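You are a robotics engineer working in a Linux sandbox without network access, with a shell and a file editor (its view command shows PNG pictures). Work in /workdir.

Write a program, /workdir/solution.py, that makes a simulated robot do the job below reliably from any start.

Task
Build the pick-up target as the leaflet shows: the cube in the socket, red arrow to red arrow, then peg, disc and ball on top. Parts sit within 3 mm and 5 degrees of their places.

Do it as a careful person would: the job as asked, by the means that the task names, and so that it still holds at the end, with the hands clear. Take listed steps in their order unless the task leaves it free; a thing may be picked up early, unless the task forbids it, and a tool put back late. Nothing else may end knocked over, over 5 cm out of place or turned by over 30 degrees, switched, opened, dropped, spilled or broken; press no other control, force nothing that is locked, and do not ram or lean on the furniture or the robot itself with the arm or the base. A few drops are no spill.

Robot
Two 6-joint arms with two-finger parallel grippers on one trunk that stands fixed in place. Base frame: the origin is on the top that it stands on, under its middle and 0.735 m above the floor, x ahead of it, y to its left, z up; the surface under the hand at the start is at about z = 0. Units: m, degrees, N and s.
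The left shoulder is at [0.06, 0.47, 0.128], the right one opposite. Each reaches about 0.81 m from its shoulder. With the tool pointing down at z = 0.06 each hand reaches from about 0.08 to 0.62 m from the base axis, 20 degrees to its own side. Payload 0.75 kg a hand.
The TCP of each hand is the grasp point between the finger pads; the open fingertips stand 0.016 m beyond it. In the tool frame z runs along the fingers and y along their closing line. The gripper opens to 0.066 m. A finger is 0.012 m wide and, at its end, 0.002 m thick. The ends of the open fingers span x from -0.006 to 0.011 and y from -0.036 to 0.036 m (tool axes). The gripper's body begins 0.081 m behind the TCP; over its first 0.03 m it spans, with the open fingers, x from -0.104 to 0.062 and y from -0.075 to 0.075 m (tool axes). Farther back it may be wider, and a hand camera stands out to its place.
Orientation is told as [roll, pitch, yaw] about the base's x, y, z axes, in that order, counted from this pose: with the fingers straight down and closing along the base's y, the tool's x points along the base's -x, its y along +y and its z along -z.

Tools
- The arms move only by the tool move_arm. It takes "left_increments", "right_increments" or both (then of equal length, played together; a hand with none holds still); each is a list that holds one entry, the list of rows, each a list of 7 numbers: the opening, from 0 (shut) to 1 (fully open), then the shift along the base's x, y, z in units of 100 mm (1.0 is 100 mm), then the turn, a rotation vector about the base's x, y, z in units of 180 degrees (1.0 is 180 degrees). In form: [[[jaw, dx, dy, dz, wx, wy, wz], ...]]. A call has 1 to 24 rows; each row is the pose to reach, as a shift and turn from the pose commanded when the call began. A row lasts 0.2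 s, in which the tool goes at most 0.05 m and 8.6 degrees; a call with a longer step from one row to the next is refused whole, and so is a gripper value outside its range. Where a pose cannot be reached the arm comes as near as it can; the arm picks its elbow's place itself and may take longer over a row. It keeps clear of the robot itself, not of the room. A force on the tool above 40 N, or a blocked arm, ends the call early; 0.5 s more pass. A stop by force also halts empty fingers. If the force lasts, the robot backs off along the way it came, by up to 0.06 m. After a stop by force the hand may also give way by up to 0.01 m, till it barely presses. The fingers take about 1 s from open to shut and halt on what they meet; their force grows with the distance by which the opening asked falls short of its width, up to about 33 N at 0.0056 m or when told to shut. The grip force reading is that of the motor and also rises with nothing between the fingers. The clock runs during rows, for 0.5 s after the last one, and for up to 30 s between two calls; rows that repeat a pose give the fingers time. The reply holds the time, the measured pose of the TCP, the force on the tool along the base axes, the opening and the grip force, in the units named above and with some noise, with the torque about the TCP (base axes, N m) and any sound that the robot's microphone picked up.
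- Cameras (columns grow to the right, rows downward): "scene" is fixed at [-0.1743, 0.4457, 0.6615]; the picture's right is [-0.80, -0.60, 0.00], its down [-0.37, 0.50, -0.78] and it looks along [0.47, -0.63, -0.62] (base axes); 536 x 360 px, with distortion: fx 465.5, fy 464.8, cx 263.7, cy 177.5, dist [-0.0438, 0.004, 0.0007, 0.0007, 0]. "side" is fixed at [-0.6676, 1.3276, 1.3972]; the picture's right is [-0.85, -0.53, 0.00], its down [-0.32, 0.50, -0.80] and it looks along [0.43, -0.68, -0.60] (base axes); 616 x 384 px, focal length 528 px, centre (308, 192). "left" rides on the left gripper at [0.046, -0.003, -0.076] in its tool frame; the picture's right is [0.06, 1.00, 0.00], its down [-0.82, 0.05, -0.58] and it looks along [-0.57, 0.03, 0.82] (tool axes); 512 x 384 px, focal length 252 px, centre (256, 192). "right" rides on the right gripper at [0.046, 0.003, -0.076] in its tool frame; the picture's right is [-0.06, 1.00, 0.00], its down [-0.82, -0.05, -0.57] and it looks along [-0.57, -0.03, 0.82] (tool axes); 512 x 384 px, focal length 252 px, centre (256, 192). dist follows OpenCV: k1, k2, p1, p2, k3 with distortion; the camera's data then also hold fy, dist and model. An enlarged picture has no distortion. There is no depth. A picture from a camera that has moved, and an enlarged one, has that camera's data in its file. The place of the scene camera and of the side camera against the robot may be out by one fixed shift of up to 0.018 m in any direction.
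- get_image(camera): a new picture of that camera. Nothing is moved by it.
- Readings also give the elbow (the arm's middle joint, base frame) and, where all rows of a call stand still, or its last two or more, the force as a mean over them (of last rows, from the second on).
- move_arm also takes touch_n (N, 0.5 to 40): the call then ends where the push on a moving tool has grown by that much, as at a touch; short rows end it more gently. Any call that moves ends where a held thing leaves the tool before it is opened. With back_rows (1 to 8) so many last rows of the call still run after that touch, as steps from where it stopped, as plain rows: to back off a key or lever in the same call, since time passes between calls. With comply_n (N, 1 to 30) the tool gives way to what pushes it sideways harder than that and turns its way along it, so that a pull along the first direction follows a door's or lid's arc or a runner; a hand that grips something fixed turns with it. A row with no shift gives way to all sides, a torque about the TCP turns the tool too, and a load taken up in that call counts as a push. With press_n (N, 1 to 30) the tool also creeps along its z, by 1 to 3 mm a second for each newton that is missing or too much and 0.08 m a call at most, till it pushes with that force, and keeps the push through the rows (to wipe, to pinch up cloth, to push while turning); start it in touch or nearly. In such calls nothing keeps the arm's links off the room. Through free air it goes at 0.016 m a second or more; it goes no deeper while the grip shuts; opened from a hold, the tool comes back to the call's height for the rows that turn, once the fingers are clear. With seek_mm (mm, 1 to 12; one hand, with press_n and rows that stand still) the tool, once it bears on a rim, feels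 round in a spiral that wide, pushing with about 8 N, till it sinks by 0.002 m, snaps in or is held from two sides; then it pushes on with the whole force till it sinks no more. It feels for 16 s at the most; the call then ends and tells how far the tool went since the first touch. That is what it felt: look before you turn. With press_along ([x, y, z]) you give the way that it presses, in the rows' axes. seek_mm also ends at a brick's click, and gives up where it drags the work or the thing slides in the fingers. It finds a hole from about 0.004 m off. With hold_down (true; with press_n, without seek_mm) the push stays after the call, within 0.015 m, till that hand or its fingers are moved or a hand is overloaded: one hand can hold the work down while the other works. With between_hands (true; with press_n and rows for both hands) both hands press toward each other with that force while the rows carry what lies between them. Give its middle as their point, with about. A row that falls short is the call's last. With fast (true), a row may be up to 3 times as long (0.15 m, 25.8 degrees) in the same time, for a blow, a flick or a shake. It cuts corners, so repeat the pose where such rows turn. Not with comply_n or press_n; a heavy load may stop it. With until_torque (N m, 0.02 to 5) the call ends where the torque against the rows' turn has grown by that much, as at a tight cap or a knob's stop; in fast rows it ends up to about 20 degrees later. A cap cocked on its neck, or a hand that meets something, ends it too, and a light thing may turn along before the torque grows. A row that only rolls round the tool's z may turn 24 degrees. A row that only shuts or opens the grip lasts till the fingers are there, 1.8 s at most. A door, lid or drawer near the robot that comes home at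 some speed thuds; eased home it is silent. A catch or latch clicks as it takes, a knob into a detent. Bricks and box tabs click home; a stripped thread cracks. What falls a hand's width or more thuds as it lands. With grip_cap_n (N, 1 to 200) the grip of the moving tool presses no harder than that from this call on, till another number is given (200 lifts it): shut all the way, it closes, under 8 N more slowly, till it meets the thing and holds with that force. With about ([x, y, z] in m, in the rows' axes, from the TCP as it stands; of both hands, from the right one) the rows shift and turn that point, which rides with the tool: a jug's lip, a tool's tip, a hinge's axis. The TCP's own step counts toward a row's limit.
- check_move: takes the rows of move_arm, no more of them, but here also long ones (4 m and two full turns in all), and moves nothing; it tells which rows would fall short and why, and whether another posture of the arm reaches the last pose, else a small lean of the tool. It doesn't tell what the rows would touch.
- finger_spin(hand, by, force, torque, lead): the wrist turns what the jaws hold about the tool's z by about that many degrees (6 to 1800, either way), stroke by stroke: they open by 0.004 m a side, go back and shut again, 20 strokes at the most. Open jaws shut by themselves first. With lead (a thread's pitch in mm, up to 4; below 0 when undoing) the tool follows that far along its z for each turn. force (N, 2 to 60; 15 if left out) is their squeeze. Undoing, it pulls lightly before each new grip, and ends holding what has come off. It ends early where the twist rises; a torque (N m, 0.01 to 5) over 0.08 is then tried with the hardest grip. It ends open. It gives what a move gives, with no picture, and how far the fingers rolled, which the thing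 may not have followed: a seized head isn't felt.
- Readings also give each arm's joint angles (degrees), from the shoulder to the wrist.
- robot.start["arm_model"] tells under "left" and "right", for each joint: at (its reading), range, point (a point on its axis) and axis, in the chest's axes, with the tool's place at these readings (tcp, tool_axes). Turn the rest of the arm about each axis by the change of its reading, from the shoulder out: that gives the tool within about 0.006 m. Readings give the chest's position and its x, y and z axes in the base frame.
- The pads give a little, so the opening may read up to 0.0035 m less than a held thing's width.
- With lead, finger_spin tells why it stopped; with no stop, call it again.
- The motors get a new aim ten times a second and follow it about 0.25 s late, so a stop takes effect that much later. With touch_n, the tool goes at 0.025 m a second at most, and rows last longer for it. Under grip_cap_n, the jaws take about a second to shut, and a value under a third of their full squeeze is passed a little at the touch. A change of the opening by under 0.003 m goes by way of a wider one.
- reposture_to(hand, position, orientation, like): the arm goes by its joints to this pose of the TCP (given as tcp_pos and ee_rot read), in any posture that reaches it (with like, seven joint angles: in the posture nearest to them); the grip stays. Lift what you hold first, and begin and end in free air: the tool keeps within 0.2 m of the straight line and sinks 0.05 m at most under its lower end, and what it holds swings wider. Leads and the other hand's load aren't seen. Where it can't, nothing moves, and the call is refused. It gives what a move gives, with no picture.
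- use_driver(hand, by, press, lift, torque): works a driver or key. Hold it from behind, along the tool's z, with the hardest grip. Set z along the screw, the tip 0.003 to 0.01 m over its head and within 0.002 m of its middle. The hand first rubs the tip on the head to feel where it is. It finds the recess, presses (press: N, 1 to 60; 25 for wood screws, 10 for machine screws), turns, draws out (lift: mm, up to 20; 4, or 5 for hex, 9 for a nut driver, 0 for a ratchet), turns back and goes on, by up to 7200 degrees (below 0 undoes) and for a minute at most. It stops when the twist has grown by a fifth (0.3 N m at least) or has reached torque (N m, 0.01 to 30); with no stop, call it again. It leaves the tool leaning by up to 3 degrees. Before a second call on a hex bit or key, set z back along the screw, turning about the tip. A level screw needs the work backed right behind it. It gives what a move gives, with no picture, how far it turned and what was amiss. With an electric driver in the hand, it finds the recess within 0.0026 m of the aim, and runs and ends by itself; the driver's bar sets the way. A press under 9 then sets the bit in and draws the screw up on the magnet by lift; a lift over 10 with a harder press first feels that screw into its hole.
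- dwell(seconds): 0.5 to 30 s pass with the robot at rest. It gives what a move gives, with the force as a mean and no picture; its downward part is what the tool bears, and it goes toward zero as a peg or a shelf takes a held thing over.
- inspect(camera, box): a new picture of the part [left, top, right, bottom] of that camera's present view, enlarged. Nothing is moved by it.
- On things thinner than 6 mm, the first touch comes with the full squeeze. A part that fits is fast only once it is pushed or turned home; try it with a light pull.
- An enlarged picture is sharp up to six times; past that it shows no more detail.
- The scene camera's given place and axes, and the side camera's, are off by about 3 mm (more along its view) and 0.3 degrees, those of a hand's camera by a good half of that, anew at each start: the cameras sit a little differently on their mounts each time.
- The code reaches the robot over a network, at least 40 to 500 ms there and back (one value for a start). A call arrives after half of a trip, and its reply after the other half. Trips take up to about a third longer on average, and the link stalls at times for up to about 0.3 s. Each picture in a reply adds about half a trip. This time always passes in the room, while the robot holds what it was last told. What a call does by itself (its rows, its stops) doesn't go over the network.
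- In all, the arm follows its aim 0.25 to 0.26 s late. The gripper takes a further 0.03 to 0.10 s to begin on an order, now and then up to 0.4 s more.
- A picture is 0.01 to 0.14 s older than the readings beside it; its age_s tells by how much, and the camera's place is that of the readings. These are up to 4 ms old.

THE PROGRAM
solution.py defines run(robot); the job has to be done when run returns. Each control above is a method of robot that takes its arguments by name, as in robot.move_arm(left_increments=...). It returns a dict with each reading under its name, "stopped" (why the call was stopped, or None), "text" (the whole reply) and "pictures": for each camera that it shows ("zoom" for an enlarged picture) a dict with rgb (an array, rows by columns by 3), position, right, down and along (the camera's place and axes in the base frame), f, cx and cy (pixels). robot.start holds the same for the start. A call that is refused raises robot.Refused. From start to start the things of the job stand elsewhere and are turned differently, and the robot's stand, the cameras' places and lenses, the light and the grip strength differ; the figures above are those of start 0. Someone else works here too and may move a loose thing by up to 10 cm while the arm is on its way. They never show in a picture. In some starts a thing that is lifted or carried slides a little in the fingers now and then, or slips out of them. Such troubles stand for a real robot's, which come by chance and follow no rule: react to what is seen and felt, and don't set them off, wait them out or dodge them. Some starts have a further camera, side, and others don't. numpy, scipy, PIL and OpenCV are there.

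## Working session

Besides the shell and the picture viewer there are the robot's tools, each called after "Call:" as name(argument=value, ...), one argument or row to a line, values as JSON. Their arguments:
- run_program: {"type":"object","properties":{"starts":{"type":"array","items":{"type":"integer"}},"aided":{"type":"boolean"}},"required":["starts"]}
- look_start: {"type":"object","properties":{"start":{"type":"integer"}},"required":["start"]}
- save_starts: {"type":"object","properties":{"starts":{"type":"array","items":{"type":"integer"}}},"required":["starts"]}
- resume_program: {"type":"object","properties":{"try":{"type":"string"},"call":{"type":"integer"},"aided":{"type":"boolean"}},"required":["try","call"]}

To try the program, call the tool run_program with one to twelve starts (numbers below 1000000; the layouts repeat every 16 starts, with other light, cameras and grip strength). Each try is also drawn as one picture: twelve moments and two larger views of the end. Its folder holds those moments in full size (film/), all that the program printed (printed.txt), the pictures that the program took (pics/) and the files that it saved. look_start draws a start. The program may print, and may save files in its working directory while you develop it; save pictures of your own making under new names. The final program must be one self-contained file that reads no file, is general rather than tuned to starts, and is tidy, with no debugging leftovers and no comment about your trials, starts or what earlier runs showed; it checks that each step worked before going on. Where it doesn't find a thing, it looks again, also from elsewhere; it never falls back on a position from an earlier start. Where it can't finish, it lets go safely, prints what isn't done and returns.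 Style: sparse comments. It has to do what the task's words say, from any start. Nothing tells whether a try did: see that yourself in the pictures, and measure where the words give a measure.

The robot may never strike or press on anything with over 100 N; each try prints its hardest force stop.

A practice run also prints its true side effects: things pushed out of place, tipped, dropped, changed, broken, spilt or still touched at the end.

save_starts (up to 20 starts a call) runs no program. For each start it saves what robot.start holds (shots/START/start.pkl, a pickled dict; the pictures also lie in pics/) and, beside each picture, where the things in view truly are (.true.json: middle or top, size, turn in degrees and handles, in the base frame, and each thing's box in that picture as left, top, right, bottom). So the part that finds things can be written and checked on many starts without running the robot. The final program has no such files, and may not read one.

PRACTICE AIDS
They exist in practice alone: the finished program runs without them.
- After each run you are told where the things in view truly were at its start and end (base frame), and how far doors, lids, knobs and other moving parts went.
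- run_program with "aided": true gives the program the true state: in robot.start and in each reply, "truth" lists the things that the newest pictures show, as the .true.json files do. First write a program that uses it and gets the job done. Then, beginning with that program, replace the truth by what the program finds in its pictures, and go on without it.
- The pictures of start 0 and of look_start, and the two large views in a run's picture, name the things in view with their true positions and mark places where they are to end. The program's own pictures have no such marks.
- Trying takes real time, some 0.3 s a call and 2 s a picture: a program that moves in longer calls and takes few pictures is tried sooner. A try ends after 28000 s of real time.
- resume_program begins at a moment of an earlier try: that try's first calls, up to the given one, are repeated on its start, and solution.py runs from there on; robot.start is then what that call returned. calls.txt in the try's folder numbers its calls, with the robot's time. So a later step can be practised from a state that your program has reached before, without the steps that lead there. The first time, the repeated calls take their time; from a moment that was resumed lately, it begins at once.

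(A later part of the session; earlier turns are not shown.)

```bash
cd /workdir && cat src/b_vis.py src/c_arm.py
```

```text
# ---------------------------------------------------------------- vision

Fit = namedtuple("Fit", "T score seen marks information")
NO_FIT = Fit(None, 0.0, 0.0, 0.0, None)
EDGE_CONTRAST = {"dark": 0.2, "bright": 0.06, "either": 0.08, "red": 0.15, "wood": 0.07, "blue": 0.1, "pale": 0.06}


def hue_of(rgb, hue):
    """How much of a hue there is, as a log ratio, so that steps in it do not depend on the light."""
    r, g, b = (np.log(rgb[..., i] + 14) for i in range(3))
    if hue in ("dark", "bright", "either"):
        return (r + g + b) / (-3 if hue == "dark" else 3)
    if hue == "pale":
        return b - 1.6 * r + 0.2 * g
    return {"red": r - g, "wood": r - b, "blue": b - r}[hue]


def sample(image, pixels):
    flat = pixels.reshape(-1, 2).astype(np.float32)
    count = len(flat)
    flat = np.resize(flat, (count // 1024 + 1, 1024, 2))
    values = cv2.remap(image, flat, None, cv2.INTER_LINEAR, borderMode=cv2.BORDER_REPLICATE)
    return values.reshape((-1,) + image.shape[2:])[:count].reshape(pixels.shape[:-1] + image.shape[2:])


def camera_pose(picture):
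    axes = np.c_[picture["right"], picture["down"], picture["along"]]
    return pose(Rotation.from_matrix(axes).as_matrix(), picture["position"])


def depth_inside(polygon, pixels):
    edges = np.roll(polygon, -1, 0) - polygon
    normals = unit(np.c_[edges[:, 1], -edges[:, 0]])
    return -(pixels @ normals.T - (polygon * normals).sum(1)).max(1)


class View:
    """A picture without distortion, with the corrected pose of its camera."""

    def __init__(self, picture, correction):
        self.f = picture["f"]
        self.centre = np.array([picture["cx"], picture["cy"]]) - 0.5
        rgb = np.ascontiguousarray(picture["rgb"])
        if picture.get("dist") is not None:
            ideal = np.array([[self.f, 0, self.centre[0]], [0, self.f, self.centre[1]], [0, 0, 1]])
            lens = ideal.copy()
            lens[1, 1] = picture.get("fy", self.f)
            rgb = cv2.undistort(rgb, lens, np.array(picture["dist"], float), None, ideal)
        self.rgb = rgb.astype(np.float32)
        self.size = np.array(rgb.shape[1::-1])
        self.T = correction @ camera_pose(picture)
        self.eye, self.back = self.T[:3, 3], inverse(self.T)
        self.covered = np.zeros(rgb.shape[:2], np.float32)
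        self.smooth = {}

    def project(self, points):
        c = points @ self.back[:3, :3].T + self.back[:3, 3]
        return c[..., :2] / np.maximum(c[..., 2:], 0.004) * self.f + self.centre

    def scale(self, point):
        """Pixels to the metre at that point."""
        return self.f / max((point - self.eye) @ self.T[:3, 2], 0.02)

    def hull(self, points):
        pixels = self.project(points)
        order = cv2.convexHull(pixels.astype(np.float32), returnPoints=False)[:, 0]
        return order, pixels[order]

    def cover(self, points, margin):
        polygon = np.round(self.hull(points)[1]).astype(np.int32)
        cv2.fillConvexPoly(self.covered, polygon, 1.0)
        cv2.polylines(self.covered, [polygon], True, 1.0, 2 * int(margin) + 1)

    def shows(self, pixels):
        inside = ((pixels > 3) & (pixels < self.size - 4)).all(-1)
        return inside & (sample(self.covered, pixels) < 0.1)

    def blurred(self, hue, sigma):
        if (hue, sigma) not in self.smooth:
            self.smooth[hue, sigma] = hue_of(cv2.GaussianBlur(self.rgb, (0, 0), sigma), hue)
        return self.smooth[hue, sigma]

    def hidden(self, points, solids, margin):
        """Which points have one of the solids in front of them."""
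        steps = np.r_[np.arange(0.003, 0.06, 0.003), np.arange(0.06, 0.3, 0.006)]
        rays = self.eye - points
        line = points[:, None] + unit(rays)[:, None] * np.minimum(steps, np.linalg.norm(rays, axis=1)[:, None])[..., None]
        blocked = np.zeros(len(points), bool)
        spread = np.linalg.norm(points - points.mean(0), axis=1).max()
        for solid in solids:
            if solid.distance(line.mean(0)).min() < spread + 0.01:
                blocked |= (solid.distance(line) < np.minimum(margin, steps / 4)).any(1)
        return blocked

    def likeness(self, name):
        """How much each pixel has the colour of a part, from 0 to 1."""
        logs = np.log(cv2.GaussianBlur(self.rgb, (0, 0), 0.8) + 14)
        rg, gb = logs[..., 0] - logs[..., 1], logs[..., 1] - logs[..., 2]
        grey = (np.abs(rg) < 0.2) & (np.abs(gb) < 0.2) & (logs[..., 1] > 4.3)
        if grey.any():
            rg, gb = rg - np.median(rg[grey]), gb - np.median(gb[grey])
        if name == "ball":
            return np.clip((rg - 0.35) / 0.3, 0, 1) * (gb < 0.35)
        if name == "peg":
            return np.clip((-rg - gb - 0.25) / 0.25, 0, 1) * (rg < -0.1) * (gb < -0.1)
        return np.clip((rg + gb - 0.14) / 0.12, 0, 1) * (rg > 0.03) * (rg < 0.55) * (gb > 0.07) * (gb < 0.65)


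def outline(view, name, T, others=None, spacing=4.0):
    """Points along the contours of a thing: contour numbers, points, outward normals, visibility."""
    shape = SHAPES[name]
    margin = min(3 / view.scale(T[:3, 3]), 0.003)
    own = solids_of(name, T)
    body = view.hull(apply(T, shape.contours[0].points))[1]
    found = []
    for number, contour in enumerate(shape.contours):
        world = apply(T, contour.points)
        if contour.facing is not None and unit(view.eye - world.mean(0)) @ T[:3, :3] @ contour.facing < 0.15:
            continue
        order, corners = view.hull(world)
        edges = np.roll(corners, -1, 0) - corners
        lengths = np.linalg.norm(edges, axis=1) + 1e-9
        ends = np.cumsum(lengths)
        count = int(np.clip(ends[-1] / spacing, 10, 260))
        along = (np.arange(count) + 0.5) * ends[-1] / count
        k = np.searchsorted(ends, along)
        rest = ((ends[k] - along) / lengths[k])[:, None]
        points = world[order[k]] * rest + world[np.roll(order, -1)[k]] * (1 - rest)
        normals = np.c_[edges[k, 1], -edges[k, 0]] / lengths[k, None]
        pixels = view.project(points)
        visible = view.shows(pixels)
        if others is not None:
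            visible &= ~view.hidden(points, others + own[:contour.solid] + own[contour.solid + 1:], margin)
        keep = depth_inside(body, pixels) > 4 if contour.crease else np.ones(count, bool)
        found.append((np.full(count, number)[keep], points[keep], normals[keep], visible[keep]))
    return [np.concatenate(column) for column in zip(*found)]


def find_edges(view, pixels, normals, hue, reach):
    """Distance along each normal to the best edge of that hue, and whether it is clear enough."""
    steps = np.arange(-reach - 3, reach + 3.01, 0.5)
    line = pixels[:, None] + steps[:, None] * normals[:, None]
    across = np.c_[-normals[:, 1], normals[:, 0]][:, None]
    colours = sum(sample(view.rgb, line + k * across) for k in (-1, 0, 1)) / 3
    level = hue_of(colours, hue)
    drop = (level[:, :-6] - level[:, 6:])[:, 3:-3]
    if hue == "either":
        drop = np.abs(drop)
    steps = steps[6:-6]
    best = (np.minimum(drop, 2 * EDGE_CONTRAST[hue] + 0.3 * drop) * (1 - 0.4 * (steps / reach) ** 2)).argmax(1)
    rows = np.arange(len(pixels))
    window = colours[rows[:, None], best[:, None] + np.arange(13)]
    contrast = window[:, :2].mean(1) - window[:, -2:].mean(1)
    slope = np.maximum(-(np.diff(window, axis=1) * contrast[:, None]).sum(2), 0) ** 2 + 1e-6
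    fine = slope @ (np.arange(12) - 5.5) / 2 / slope.sum(1)
    return steps[best] + fine, drop[rows, best] > EDGE_CONTRAST[hue]


def slide(view, name, T, span, others=None, level=False):
    """Moves a guess by up to span across the picture to where its contours have the most contrast."""
    scale = view.scale(T[:3, 3])
    step = int(np.clip(round(span * scale / 14), 1, 4))
    numbers, points, normals, visible = outline(view, name, T, others, 7.0)
    count = int(span * scale / step)
    moves = step * grid(*[range(-count, count + 1)] * 2)
    total = np.zeros(len(moves))
    for number, contour in enumerate(SHAPES[name].contours):
        use = (numbers == number) & (visible | (others is None))
        if use.any() and contour.hue != "either" and not contour.crease:
            image = view.blurred(contour.hue, 0.5 + 0.5 * step)
            pixels, reach = view.project(points[use]) + moves[:, None], normals[use] * (1 + step)
            drop = (sample(image, pixels - reach) - sample(image, pixels + reach)) / EDGE_CONTRAST[contour.hue]
            total += (np.clip(drop, -1, 3) * view.shows(pixels)).sum(1)
    total *= 1 - 0.15 * (moves ** 2).sum(1) / (span * scale) ** 2
    move = view.T[:3, :2] @ moves[total.argmax()] / scale
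    ray = T[:3, 3] + move - view.eye
    if level and unit(ray)[2] < -0.2:
        move -= ray * move[2] / ray[2]
    return shift(*move) @ T, total.max() / len(points)


def stiffness(turns, shifts, axes=np.eye(3)):
    """Inverse covariance of a pose that is known to so many degrees and metres along these axes."""
    frame = np.kron(np.eye(2), axes)
    return frame @ np.diag(np.r_[np.radians(turns), shifts] ** -2.0) @ frame.T


def fit(view, name, T, prior, others, reaches=(9, 6, 4, 2, 2)):
    """Pulls a guess onto the edges in the picture. The score is the share of its contours found."""
    start, contours = T, SHAPES[name].contours
    for reach in reaches:
        numbers, points, normals, visible = outline(view, name, T, others)
        if visible.sum() < 12:
            return NO_FIT
        numbers, points, normals = numbers[visible], points[visible], normals[visible]
        pixels = view.project(points)
        distance, clear = np.zeros(len(points)), np.zeros(len(points), bool)
        for number in set(numbers):
            k = numbers == number
            distance[k], clear[k] = find_edges(view, pixels[k], normals[k], contours[number].hue, reach)
        edges = pixels + distance[:, None] * normals
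        local = apply(inverse(T), points)
        for _ in range(4):
            points = apply(T, local)
            c = apply(view.back, points)
            miss = ((view.project(points) - edges) * normals).sum(1)
            pull = (view.f / c[:, 2:] * np.c_[normals, -(normals * c[:, :2]).sum(1) / c[:, 2]]) @ view.T[:3, :3].T
            jacobian = np.c_[np.cross(points - T[:3, 3], pull), pull]
            weight = clear / (1 + (miss / (0.35 * reach)) ** 2) ** 2 / (0.4 + 0.2 * reach) ** 2
            information = jacobian.T @ (jacobian * weight[:, None])
            T = nudged(T, -np.linalg.solve(information + prior, jacobian.T @ (weight * miss) + prior @ offset(T, start)))
    good = clear & (np.abs(miss) < max(1.0, 0.0003 * view.scale(T[:3, 3])))
    sure = np.array([c.hue != "either" and not c.crease for c in contours])[numbers]
    mark = np.array([c.facing is not None and not c.crease for c in contours])[numbers]
    score = good[sure].sum() / (sure.sum() + 3)
    return Fit(T, score, visible.mean(), good[mark].sum() / (mark.sum() + 3), information)


def sweep(view, image, inside, outside, places, yaws):
    """The best places on the bench for a pattern that is high in the image inside and low outside."""
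    best, turned = np.full(len(places), -np.inf), np.zeros(len(places))
    for yaw in yaws:
        score = 0
        for sign, probes in ((1, inside), (-1, outside)):
            pixels = view.project(places[:, None].astype(np.float32) + apply(turn(2, yaw), probes).astype(np.float32))
            shown = view.shows(pixels)
            score = score + sign * (sample(image, pixels) * shown).sum(1) / np.maximum(shown.sum(1), 1)
            score[shown.mean(1) < 0.5] = -np.inf
        turned[score > best] = yaw
        best = np.maximum(best, score)
    found = []
    while len(found) < 4 and best.max() > 0.12:
        k = best.argmax()
        found.append(shift(*places[k]) @ turn(2, turned[k]))
        best[np.linalg.norm(places - places[k], axis=1) < 0.035] = -np.inf
    return found


def bench(x0, x1, y, step, z=0.0):
    return np.stack(np.meshgrid(np.arange(x0, x1, step), np.arange(-y, y, step), [z]), -1).reshape(-1, 3)


def candidates(view, name, known):
    """Places in a whole picture that may hold the thing, the likeliest first."""
    light = view.blurred("bright", 0.8)
    if name == "plate":
        quarters = turn(2, [0, 90, 180, 270])
        walls = apply(quarters, grid((0.03,), (-0.016, 0, 0.016), (0.008,))).reshape(-1, 3)
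        floor = apply(quarters, np.array([[0.005, 0, 0], [0.055, 0.02, 0], [0.055, -0.02, 0], [0.045, 0.045, 0]]))
        return sweep(view, -light, walls, floor.reshape(-1, 3), bench(0.1, 0.55, 0.35, 0.005, PLATE_TOP),
                     range(-45, 45, 15))
    if name == "leaflet":
        def border(inset):
            w, low, high = 0.21 - inset, inset, 0.303 - inset
            points = np.r_[grid((0,), np.linspace(-w, w, 7), (low, high)), grid((0,), (-w, w), (0.06, 0.15, 0.24))]
            return apply(shift(-0.0965) @ turn(1, 29.2), points)
        paper = cv2.morphologyEx(light, cv2.MORPH_CLOSE, np.ones((5, 5)))
        return sweep(view, np.maximum(paper, np.median(light) - 0.1), border(0.009), border(-0.012),
                     bench(0.3, 0.72, 0.45, 0.01), range(-30, 31, 5))
    likeness = view.likeness(name).astype(np.float32)
    for other, T in known.items():
        if other in PARTS and other != name and {name, other} == {"cube", "disc"}:
            cv2.fillConvexPoly(likeness, view.hull(apply(T, SHAPES[other].contours[0].points))[1].astype(np.int32), 0)
    part = PARTS[name]
    radius, z = part.width / 2, part.half_height + (PLATE_TOP if name == "peg" else 0)
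    inside = np.r_[ring(0.6 * radius, 0.5 * part.half_height, 6), ring(0.6 * radius, -0.3 * part.half_height, 6)]
    places = bench(-0.05, 0.72, 0.62, 0.005, z)
    pixels = view.project(places)
    places = places[view.shows(pixels) & (sample(cv2.blur(likeness, (9, 9)), pixels) > 0.1)]
    if len(places) and "leaflet" in known:
        places = places[~view.hidden(places, solids_of("leaflet", known["leaflet"]), 0.004)]
    if not len(places):
        return []
    return sweep(view, likeness, inside, ring(1.7 * radius + 0.008, 0, 10), places, (0,))


def attitudes(name, T):
    """The ways in which a thing that was spotted at T may stand or lie there."""
    if name == "plate":
        return [T @ turn(2, yaw) for yaw in (0, 90, 180, 270)]
    if name in ("leaflet", "ball", "peg_in_holder"):
        return [T]
    if name == "holder":
        return [T @ turn(2, yaw) for yaw in range(0, 360, 15)]
    if name == "cube":
        return [T @ turn(2, yaw) for yaw in range(0, 90, 10)]
    lying = [set_down(name, T @ turn(2, yaw) @ turn(1, 90)) for yaw in range(0, 180 if name == "peg" else 360, 15)]
    return [T] + ([T @ DOWN] if name == "disc" else []) + lying


def leanings(name, T):
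    """The ways in which a part may have come to rest on or against other things."""
    if name == "ball":
        turns = [np.eye(4)]
    elif name == "cube":
        turns = [turn(2, yaw) @ turn(1, a) @ turn(0, b) for yaw, a, b in grid(range(0, 90, 15), *[(-30, -15, 0, 15, 30)] * 2)]
    else:
        turns = [aimed(np.eye(4), UP, axis) for axis in globe(1, 150)[1:-1] if name == "disc" or axis[2] > -0.1]
    return [shift(*T[:2, 3], z) @ R for z in (0.03, 0.065) for R in turns]


def identify(view, name, spot, others, askew=False):
    """Fits a thing near a spot without knowing how it is turned."""
    prior = stiffness((20, 20, 30), (0.03, 0.03, 0.03)) if askew else stiffness((1, 1, 30), (0.03, 0.03, 0.005))
    ray = spot[:3, 3] - view.eye
    guesses = []
    for T in (leanings if askew else attitudes)(name, spot):
        T = pose(T[:3, :3], view.eye + ray * (T[2, 3] - view.eye[2]) / ray[2])
        guesses.append(slide(view, name, T, 0.03 if name.startswith("peg") else 0.018, None, True))
    guesses = guesses[:1] + sorted(guesses[1:], key=lambda guess: -guess[1])[:12 if askew else 4]
    fits = [fit(view, name, T, prior, others, (12, 9, 9, 6, 4, 2, 2)[2 * (not askew):]) for T, _ in guesses]
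    best = max(fits, key=lambda f: f.score + 0.3 * f.marks + 0.08 * (f is fits[0] and name != "cube" and not askew))
    if name in ("cube", "disc") and best.T is not None:
        fits = [fit(view, name, best.T @ T, prior, others, (3,)) for T in (CUBE_TURNS if name == "cube" else (np.eye(4), DOWN))]
        best = max(fits, key=lambda f: f.score + 0.5 * f.marks)
        best = fit(view, name, best.T, prior, others, (4, 2, 2)) if best.T is not None else best
    if name == "peg" and not askew:
        best = max(best, identify(view, "peg_in_holder", spot, others), key=lambda f: f.score)
    return best


# ---------------------------------------------------------------- the arms

SIDES = {"left": -1.0, "right": 1.0}
UPPER_ARM, ELBOW_OFFSET, FOREARM, HAND = 0.3, 0.05955, 0.3, 0.1997
LIMITS = np.array([[-170, -95, 26, -110, 14, -168], [170, 66, 172, 110, 120, 168]], float)
FULL_OPENING = 0.066
HAND_CAMERA = np.array([0.046, 0, -0.076])
# Friction leaves each joint this many degrees behind its command.
JOINT_LAG = np.array([0.2, 0.85, 0.4, 0.2, 0.28, 0.25])
SHOULDER = np.eye(6)[1]


def shoulder_of(side):
    return np.array([0.06, -0.47 * SIDES[side], 0.128])


def links(side, q):
    """Poses of the elbow and of the tool."""
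    s, q = SIDES[side], np.asarray(q, float)
    elbow = shift(*shoulder_of(side)) @ turn(2, s * q[..., 0]) @ turn(1, q[..., 1]) @ shift(ELBOW_OFFSET, 0, UPPER_ARM)
    elbow = elbow @ turn(1, q[..., 2])
    wrist = elbow @ shift(z=FOREARM) @ turn(2, s * q[..., 3]) @ turn(1, q[..., 4]) @ turn(2, s * q[..., 5])
    return elbow, wrist @ shift(z=HAND)


def forward(side, q):
    return links(side, q)[1]


def joints(side, T):
    """Joint angles for tool poses, with the elbow up; beyond reach the arm comes out stretched."""
    s = SIDES[side]
    w = T[..., :3, 3] - HAND * T[..., :3, 2] - shoulder_of(side)
    out, upper = np.hypot(w[..., 0], w[..., 1]), np.hypot(UPPER_ARM, ELBOW_OFFSET)
    bend = np.arccos(np.clip((out ** 2 + w[..., 2] ** 2 - upper ** 2 - FOREARM ** 2) / (2 * upper * FOREARM), -1, 1))
    lean = np.arctan2(out, w[..., 2]) - np.arctan2(FOREARM * np.sin(bend), upper + FOREARM * np.cos(bend))
    bearing, crook = np.arctan2(w[..., 1], w[..., 0]), np.arctan2(ELBOW_OFFSET, UPPER_ARM)
    M = turn(1, -np.degrees(lean + bend)) @ turn(2, -np.degrees(bearing)) @ T
    return np.degrees(np.stack([
        s * bearing, lean - crook, bend + crook, s * np.arctan2(M[..., 1, 2], M[..., 0, 2]),
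        np.arccos(np.clip(M[..., 2, 2], -1, 1)), s * np.arctan2(M[..., 2, 1], -M[..., 2, 0])], -1))


def finger_corners(opening, s):
    inner = opening / 2
    return np.r_[grid((-0.004, 0.007), (s * inner, s * (inner + 0.003)), (0.016,)),
                 grid((-0.028, 0.028), (s * inner, s * (inner + 0.023)), (-0.052,))]


def hand_points(opening):
    """Points on the gripper in the tool frame, and the room that each of them needs."""
    fingers = [corners[:4] + share * (corners[4:] - corners[:4])
               for corners in (finger_corners(opening, s) for s in (-1, 1)) for share in np.linspace(0, 1, 8)]
    fingers = np.concatenate(fingers + [(f[:2] + f[2:]) / 2 for f in fingers])
    body = np.r_[grid((-0.028, 0, 0.028), np.linspace(-0.072, 0.072, 9), (-0.072, -0.11)),
                 grid((-0.1, -0.08, -0.055), (-0.018, 0.018), (-0.087, -0.13)),
                 grid((0.04, 0.056), (-0.01, 0.01), (-0.07, -0.09))]
    wrist = grid((0,), (0,), (-0.14, -0.17, -0.2))
    return np.r_[fingers, body, wrist], np.r_[np.zeros(len(fingers)), np.full(len(body), 0.008), np.full(3, 0.05)]


def mounting(error):
    return nudged(np.eye(4), np.r_[np.radians(error[6:9]), error[9:12] / 1000])


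def camera_correction(side, q, error):
    """Takes the hand camera's pose as read to its true pose."""
    return forward(side, q + error[:6]) @ mounting(error) @ inverse(forward(side, q))


def sighting(arm, found):
    """A view of the plate as the uncorrected readings tell it, with the weight that it deserves."""
    as_read = inverse(camera_correction(arm.side, arm.q, arm.error)) @ found.T
    spread = inverse(found.information + stiffness((5,) * 3, (0.02,) * 3)) + inverse(stiffness((0.15, 0.15, 0.1), (0.0003,) * 3))
    return arm.side, arm.q, as_read, np.linalg.cholesky(inverse(spread)).T


def solve_errors(arms, sightings, seen):
    """Sets the arms' errors so that all sightings agree on one plate near the one seen, and returns that."""
    usual = np.r_[0.5, 0.7, 0.7, 3, 3, 3, 0.25, 0.25, 0.25, 2, 2, 2]

    def plate_at(x):
        return shift(seen[0, 3] + x[0] / 1000, seen[1, 3] + x[1] / 1000, PLATE_TOP) @ turn(2, heading(seen) + x[2])

    def misses(x):
        errors, plate = dict(zip(arms, x[3:].reshape(2, 12))), plate_at(x)
        return np.concatenate([weight @ offset(camera_correction(side, q, errors[side]) @ T, plate)
                               for side, q, T, weight in sightings] + [x / np.r_[10, 10, 0.6, usual, usual]])

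    x = least_squares(misses, np.concatenate([np.zeros(3)] + [arm.error for arm in arms.values()]),
                      loss="soft_l1", f_scale=2, max_nfev=15).x
    for arm, error in zip(arms.values(), x[3:].reshape(2, 12)):
        arm.error = error
    return plate_at(x)


class Arm:
    """Moves one arm along joint paths, commanding ahead by the lag that friction gives each joint."""

    def __init__(self, robot, side):
        self.robot, self.side = robot, side
        self.error = np.zeros(12)  # of the joint readings (degrees) and the camera's mount (degrees, mm)
        self.read(robot.start)
        sag = np.clip(self.q[1] + self.q[2] + self.q[4] - 180, 0, 1.5) * np.array([0, 0.6, 0.4, 0, 0, 0])
        self.command = self.q - sag
        self.lead = np.array([-sag - JOINT_LAG, -sag + JOINT_LAG])
        self.opening = FULL_OPENING
        self.load, self.in_hand = None, None
        self.among_things = False

    def read(self, reply):
        rotation = Rotation.from_euler("xyz", reply[self.side + "_ee_rot"], degrees=True).as_matrix()
        self.q = joints(self.side, pose(rotation, reply[self.side + "_tcp_pos"]) @ DOWN)
        self.width = reply[self.side + "_gripper_width"]

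    def tool_at(self, q):
        return forward(self.side, q + self.error[:6])

    def joints_for(self, T):
        return joints(self.side, T) - self.error[:6]

    @property
    def tool(self):
        return self.tool_at(self.q)

    def holds(self, name):
        return abs(self.width - PARTS[name].width + 0.001) < 0.005

    def place_of(self, point, q=None):
        return apply(self.tool_at(self.q if q is None else q), point[None])[..., 0, :]

    def tool_for(self, goal, like):
        """The tool pose that puts the held part at goal; a round part keeps the turn that it has with like."""
        T = goal if self.load == "cube" else like @ self.in_hand
        if self.load != "ball":
            T = aimed(T, T[:3, 2], goal[:3, 2])
        return pose(T[:3, :3], goal[:3, 3]) @ inverse(self.in_hand)

    def send(self, commands):
        """Plays commanded joint angles as rows, cut to the length that a row may have."""
        last, poses = self.command, []
        for q in commands:
            step = offset(forward(self.side, q), forward(self.side, last))
            pieces = int(max(np.linalg.norm(step[:3]) / np.radians(7), np.linalg.norm(step[3:]) / 0.042)) + 1
            poses += [last + (q - last) * (k + 1) / pieces for k in range(pieces)]
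            last = q
        jaw = float(np.clip(self.opening / FULL_OPENING, 0, 1))
        for first in range(0, len(poses), 24):
            start, chunk = forward(self.side, self.command), poses[first:first + 24]
            steps = [offset(forward(self.side, q), start) for q in chunk]
            rows = [[jaw] + (step[3:] * 10).tolist() + (step[:3] / np.pi).tolist() for step in steps]
            try:
                reply = self.robot.move_arm(**{self.side + "_increments": [rows]})
            except self.robot.Refused as refusal:
                raise Trouble(f"a move of the {self.side} arm was refused: {refusal}")
            self.read(reply)
            self.command = self.q + self.lead.mean(0) if reply["stopped"] else chunk[-1]
            if self.load and not self.holds(self.load):
                name, self.load = self.load, None
                raise Trouble(f"the {name} slipped out of the fingers")
            if reply["stopped"]:
                raise Trouble(f"the {self.side} arm was stopped: {reply['stopped']}")

    def follow(self, path, free=True):
        """Goes through these joint readings. In free air the lag is learnt from where it ends."""
        at, command = self.q.copy(), self.command.copy()
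        start, way, commands = self.q, np.zeros(6, int), []
        for q in path:
            moving = np.abs(q - at) > 0.02
            way = np.where(moving, np.sign(q - at), way).astype(int)
            at = np.where(moving, q, at)
            command = np.where(moving, q + np.where(way > 0, self.lead[1], self.lead[0]), command)
            commands.append(command)
        self.send(commands)
        if free:
            miss = np.clip(at - self.q, -1, 1) * (way != 0)
            far = np.abs(at - start).max() > 4
            for row, sign in enumerate((-1, 1)):
                self.lead[row] += miss * np.where(way == sign, 0.6, 0.5 * far)
            middle, half = self.lead.mean(0), np.diff(self.lead, axis=0)[0] / 2
            self.lead = middle + np.outer((-1, 1), np.clip(half, 0.3 * JOINT_LAG, 1.8 * JOINT_LAG))

    def line(self, T, pace=0.012, free=True):
        """Moves the tool straight to T, by pace in a row."""
        start = self.tool
        step = offset(T, start)
        count = int(max(np.linalg.norm(step[3:]) / pace, np.linalg.norm(step[:3]) / np.radians(4))) + 1
        path = self.joints_for(np.array([nudged(start, step * (k + 1) / count) for k in range(count)]))
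        if path[:, 2].min() + self.error[2] < 15 or np.abs(np.diff(np.r_[[self.q], path], axis=0)).max() > 45:
            raise Trouble(f"the {self.side} arm cannot go straight to its aim")
        self.follow(list(path) + [path[-1]], free)

    def settle(self, T, tolerance, tries):
        """Corrects until the TCP stands within the tolerance of T."""
        for _ in range(tries):
            miss = offset(T, self.tool)
            if np.linalg.norm(miss[3:]) < tolerance and np.linalg.norm(miss[:3]) < np.radians(1.5):
                break
            self.follow([self.joints_for(T)] * 2)

    def lowered(self, q, point, z):
        """The readings at which the shoulder alone has brought a point of the tool to the height z."""
        for _ in range(2):
            here, there = self.place_of(point, q + np.outer((0, 0.1), SHOULDER))[:, 2]
            q = q + SHOULDER * 0.1 * (z - here) / (there - here)
        return q

    def poise(self, T, point, sideways, gap):
        """Stands a gap above T, so that lowering by the shoulder alone brings a point of the tool to its place."""
        aim = apply(T, point[None])[0]

        def miss(q):
            return (aim - self.place_of(point, self.lowered(q, point, aim[2])))[:2]

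        for attempt in range(14):
            q = self.q.copy()
            there = self.lowered(q, point, aim[2])
            askew = np.linalg.norm(offset(T, self.tool_at(there))[:3]) > np.radians(1)
            # The first small move after a long one takes up the joints' slack, so one is always made.
            if attempt and not askew and np.hypot(*miss(q)) < sideways:
                break
            if askew:
                wanted = self.joints_for(T)
                q = np.where((np.abs(wanted - there) > 0.25) & (SHOULDER == 0), wanted, q)
            slopes = np.array([miss(q) - miss(q + 0.1 * np.eye(6)[joint]) for joint in (0, 2)]).T / 0.1
            step = np.clip(np.linalg.solve(slopes, miss(q)), -3, 3)
            size = np.abs(step) * np.linalg.norm(slopes, axis=0)
            q[[0, 2]] += step * ((size > 0.7 * sideways) | (size == size.max()))
            if not 0.6 * gap < self.place_of(point, q)[2] - aim[2] < 2 * gap:
                q = self.lowered(q, point, aim[2] + 1.3 * gap)
            self.follow([q] * 2)

    def lower(self, point, z):
        """Lowers a point of the tool by the shoulder alone, which moves without jumps."""
        self.follow(np.linspace(self.q, self.lowered(self.q, point, z), 7)[1:], False)

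    def press_down(self, z):
        """Lowers the tool to about the height z, until it sinks no more."""
        for _ in range(8):
            before = self.tool[2, 3]
            self.line(shift(z=-np.clip(before - z + 0.003, 0.003, 0.012)) @ self.tool, 0.004, False)
            if before - self.tool[2, 3] < 0.001:
                break

    def relax(self):
        self.send([self.q + self.lead.mean(0)] * 2)

    def set_jaws(self, opening):
        self.opening = opening
        self.send([self.command] * 3)
```

```bash
cd /workdir && cat src/d_plan.py
```

```text
# ---------------------------------------------------------------- planning

# What it costs to set a part down and take it again, against an awkward or cramped grip.
HANDLING = 3.5
APPROACH = 0.075
Move = namedtuple("Move", "cost name arm start grip goal")
# The robot's own camera mast and arm bases.
FIXTURES = ([Solid(shift(), (0.05, 0.11)), Solid(shift(z=0.05) @ turn(1, -13) @ shift(z=0.3), (0.03, 0.3))]
            + [Solid(shift(0.06, 0.47 * s), half) for s in (-1, 1) for half in ((0.075, 0.16), (0.11, 0.02))])


def make_grips(name):
    """Tool poses in the part's frame by side, turn about its axis and slant; the cost of each slant at the seat."""
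    yaws = turn(2, np.arange(0, 360, 15))
    turns = {"cube": CUBE_TURNS[:, None], "disc": np.array([yaws, DOWN @ yaws])}.get(name, yaws[None])
    tilts, backs = grid((-40, -30, -20, -10, 0, 8, 15, 22, 30, 40, 50), (0, 0.014) if name == "peg" else (0,)).T
    slants = turn(1, -tilts) @ DOWN
    slants[:, :3, 3] = PARTS[name].grip * UP - backs[:, None] * slants[:, :3, 2]
    cost = (tilts / 40) ** 2 if name == "ball" else ((tilts - 8) / 20) ** 2 + backs / 0.007
    if name in ("peg", "disc"):
        cost += np.maximum(-tilts, 0) / 5  # the fingers would hide what lies below
    return turns[:, :, None] @ slants, cost


GRIPS, SLANT_COSTS = ({name: make_grips(name)[k] for name in PARTS} for k in (0, 1))


def opening_for(name):
    return min(PARTS[name].width + 0.022, FULL_OPENING)


def rise_for(name):
    return PARTS[name].entry + 0.03


def clearances(arm, q, opening, solids, load=np.zeros((0, 3))):
    """For each set of readings, the room to the nearest thing and to the ground."""
    points, needed = hand_points(opening)
    elbow, tool = links(arm.side, q + arm.error[:6])
    forearm = grid((0,), (0,), np.linspace(0, FOREARM, 7))
    world = np.concatenate([apply(tool, np.r_[points, load]), apply(elbow, forearm)], 1)
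    needed = np.r_[needed, np.zeros(len(load)), np.full(len(forearm), 0.045)]
    room = [np.full(len(q), 0.1), (world[..., 2] - needed).min(1)]
    for solid in solids:
        near = solid.distance(world[:, ::-5]).min(1) < 0.13
        if near.any():
            nearest = room[solid.ground]
            nearest[near] = np.minimum(nearest[near], (solid.distance(world[near]) - needed).min(1))
    return room


def posture_cost(q):
    within = ((q > LIMITS[0]) & (q < LIMITS[1])).all(-1)
    strain = (np.maximum(55 - q[..., 2], 0) / 22) ** 2 + (np.maximum(35 - q[..., 4], 0) / 20) ** 2
    return np.where(within, strain + (q[..., 3] / 50) ** 2 + 0.3 * (q[..., 5] / 120) ** 2, np.inf)


def stand_costs(arm, name, tools, solids):
    """The cost of taking or setting a part with each of these tool poses, by posture and room."""
    shape, tools = tools.shape[:-2], tools.reshape(-1, 4, 4)
    cost = np.full(len(tools), np.inf)
    usable = np.flatnonzero((tools[:, 2, 2] < -0.55) & (np.abs(tools[:, 2, 1]) < 0.26))
    for k in np.array_split(usable, len(usable) // 150 + 1) if len(usable) else []:
        T = tools[k]
        stages = [T, shift(z=rise_for(name)) @ T] + [T @ shift(z=-d) for d in (0.02, 0.045, APPROACH)]
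        q = arm.joints_for(np.stack(stages, 1))
        cost[k] = posture_cost(q).max(1) + 1 + T[:, 2, 2] + (T[:, 2, 1] / 0.15) ** 2
        cost[k[np.abs(q - q[:, :1]).max((1, 2)) > 60]] = np.inf
        k, q = k[np.isfinite(cost[k])], q[np.isfinite(cost[k])]
        if len(k):
            room, ground = (c.reshape(len(k), -1).min(1) for c in clearances(arm, q.reshape(-1, 6), opening_for(name), solids))
            crowding = 4 * (np.maximum(0.022 - room, 0) / 0.016) ** 3 + (np.maximum(0.005 - ground, 0) / 0.003) ** 2
            cost[k] += np.where((room > 0.0015) & (ground > 0.0008), crowding, np.inf)
    return cost.reshape(shape)


def grip_costs(arms, name, places, solids):
    """The cost of every grip of a part, by place, arm and grip."""
    tools = np.array(places)[:, None, None, None] @ GRIPS[name]
    return np.stack([stand_costs(arm, name, tools, solids) for arm in arms], 1)


def merged(name, costs):
    """The least cost among grips that differ only by a turn which the part's shape does not show."""
    return costs.min((-2, -1) if name == "ball" else -2, keepdims=True)


def with_onward_costs(name, rest_costs, seat_costs):
    """Adds to the cost of setting a part down at each rest that of the moves from there to its seat."""
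    onward = merged(name, seat_costs)
    for _ in range(3):
        total = rest_costs + (rest_costs + onward).min((1, 2, 3, 4), keepdims=True) + HANDLING
        onward = np.minimum(onward, merged(name, total).min(0))
    return total


def best_move(arms, name, T, solids, goals, goal_costs):
    """The cheapest way for one arm to take a part at T and set it at one of the goals."""
    starts = [T, T @ DOWN] if name == "peg" else [T]
    total = grip_costs(arms, name, starts, solids)[:, None] + merged(name, goal_costs)
    k = np.unravel_index(total.argmin(), total.shape)
    return Move(total[k], name, arms[k[2]], starts[k[0]], GRIPS[name][k[3:]], goals[k[1]])


def rests(name, T, spots):
    """Poses of a part on these spots of the bench that are no less upright than T."""
    if name == "cube":
        turns = [turn(2, yaw) @ R for yaw in (0, 30, 60) for R in CUBE_TURNS]
    else:
        turns = [np.eye(4)] + [DOWN] * (name == "disc") + [turn(2, yaw) @ turn(1, 90) for yaw in range(0, 360, 30)]
    upright = 1 if name == "ball" else abs(T[2, 2]) if name == "peg" else T[2, 2]
    turns = [set_down(name, R) for R in turns if R[2, 2] > upright - 0.6]
    return [shift(*spot[:2]) @ R for spot in spots[:max(5, 150 // len(turns))] for R in turns]


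def route(arm, end, solids):
    """A joint path to the readings end that keeps clear of the solids."""
    pace = {None: 0.03, "ball": 0.012}.get(arm.load, 0.018)

    def sampled(stops):
        path = []
        for a, b in zip(stops, stops[1:]):
            tools = arm.tool_at(np.linspace(a, b, 7))
            steps = np.array([offset(*pair) for pair in zip(tools[1:], tools)]).reshape(-1, 2, 3)
            count = int((np.linalg.norm(steps, axis=2) / (np.radians(6), pace)).max(1).sum()) + 1
            path += list(np.linspace(a, b, count + 1)[1:])

    def withdrawn(q, up, inward):
        T = arm.tool_at(q)
        home = unit((shoulder_of(arm.side) - T[:3, 3]) * (1, 1, 0))
        return arm.joints_for(shift(*(up * UP + inward * home)) @ T)

    load = np.zeros((0, 3))
    if arm.load:
        points = SHAPES[arm.load].contours[0].points
        load = apply(arm.in_hand, points[::len(points) // 40 + 1])
    start, opening = arm.q, max(arm.width, arm.opening)
    ends = np.minimum(*clearances(arm, np.array([start, end]), opening, solids, load))
    options = [[start, end]]
    for up, inward in itertools.product((0, 0.03, 0.07, 0.12, 0.18), (0, 0.05, 0.12, 0.2)):
        a, b = withdrawn(start, up, inward), withdrawn(end, up, inward)
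        first, last = withdrawn(start, min(up, 0.05), 0), withdrawn(end, min(up, 0.05), 0)
        options += [[start, a, end], [start, b, end], [start, a, b, end], [start, first, a, b, last, end]]
    options = [stops for stops in options if all(np.isfinite(posture_cost(q)) for q in stops[1:-1])]
    best, best_spare = None, -np.inf
    for path in sorted((sampled(stops) for stops in options), key=len):
        room = np.minimum(*clearances(arm, path, opening, solids, load))
        tips = arm.tool_at(path)[:, :3, 3]
        away = [np.linalg.norm(tips - arm.tool_at(q)[:3, 3], axis=1) for q in (start, end)]
        wanted = np.minimum(0.03, np.minimum(*(e - 0.004 + 0.2 * d for e, d in zip(ends, away))))
        spare = (room - wanted).min()
        if spare > best_spare:
            best, best_spare = path, spare
        if spare >= 0:
            break
    if best_spare < -0.018:
        raise Trouble(f"there is no clear way for the {arm.side} arm")
    return list(best) + [end]
```

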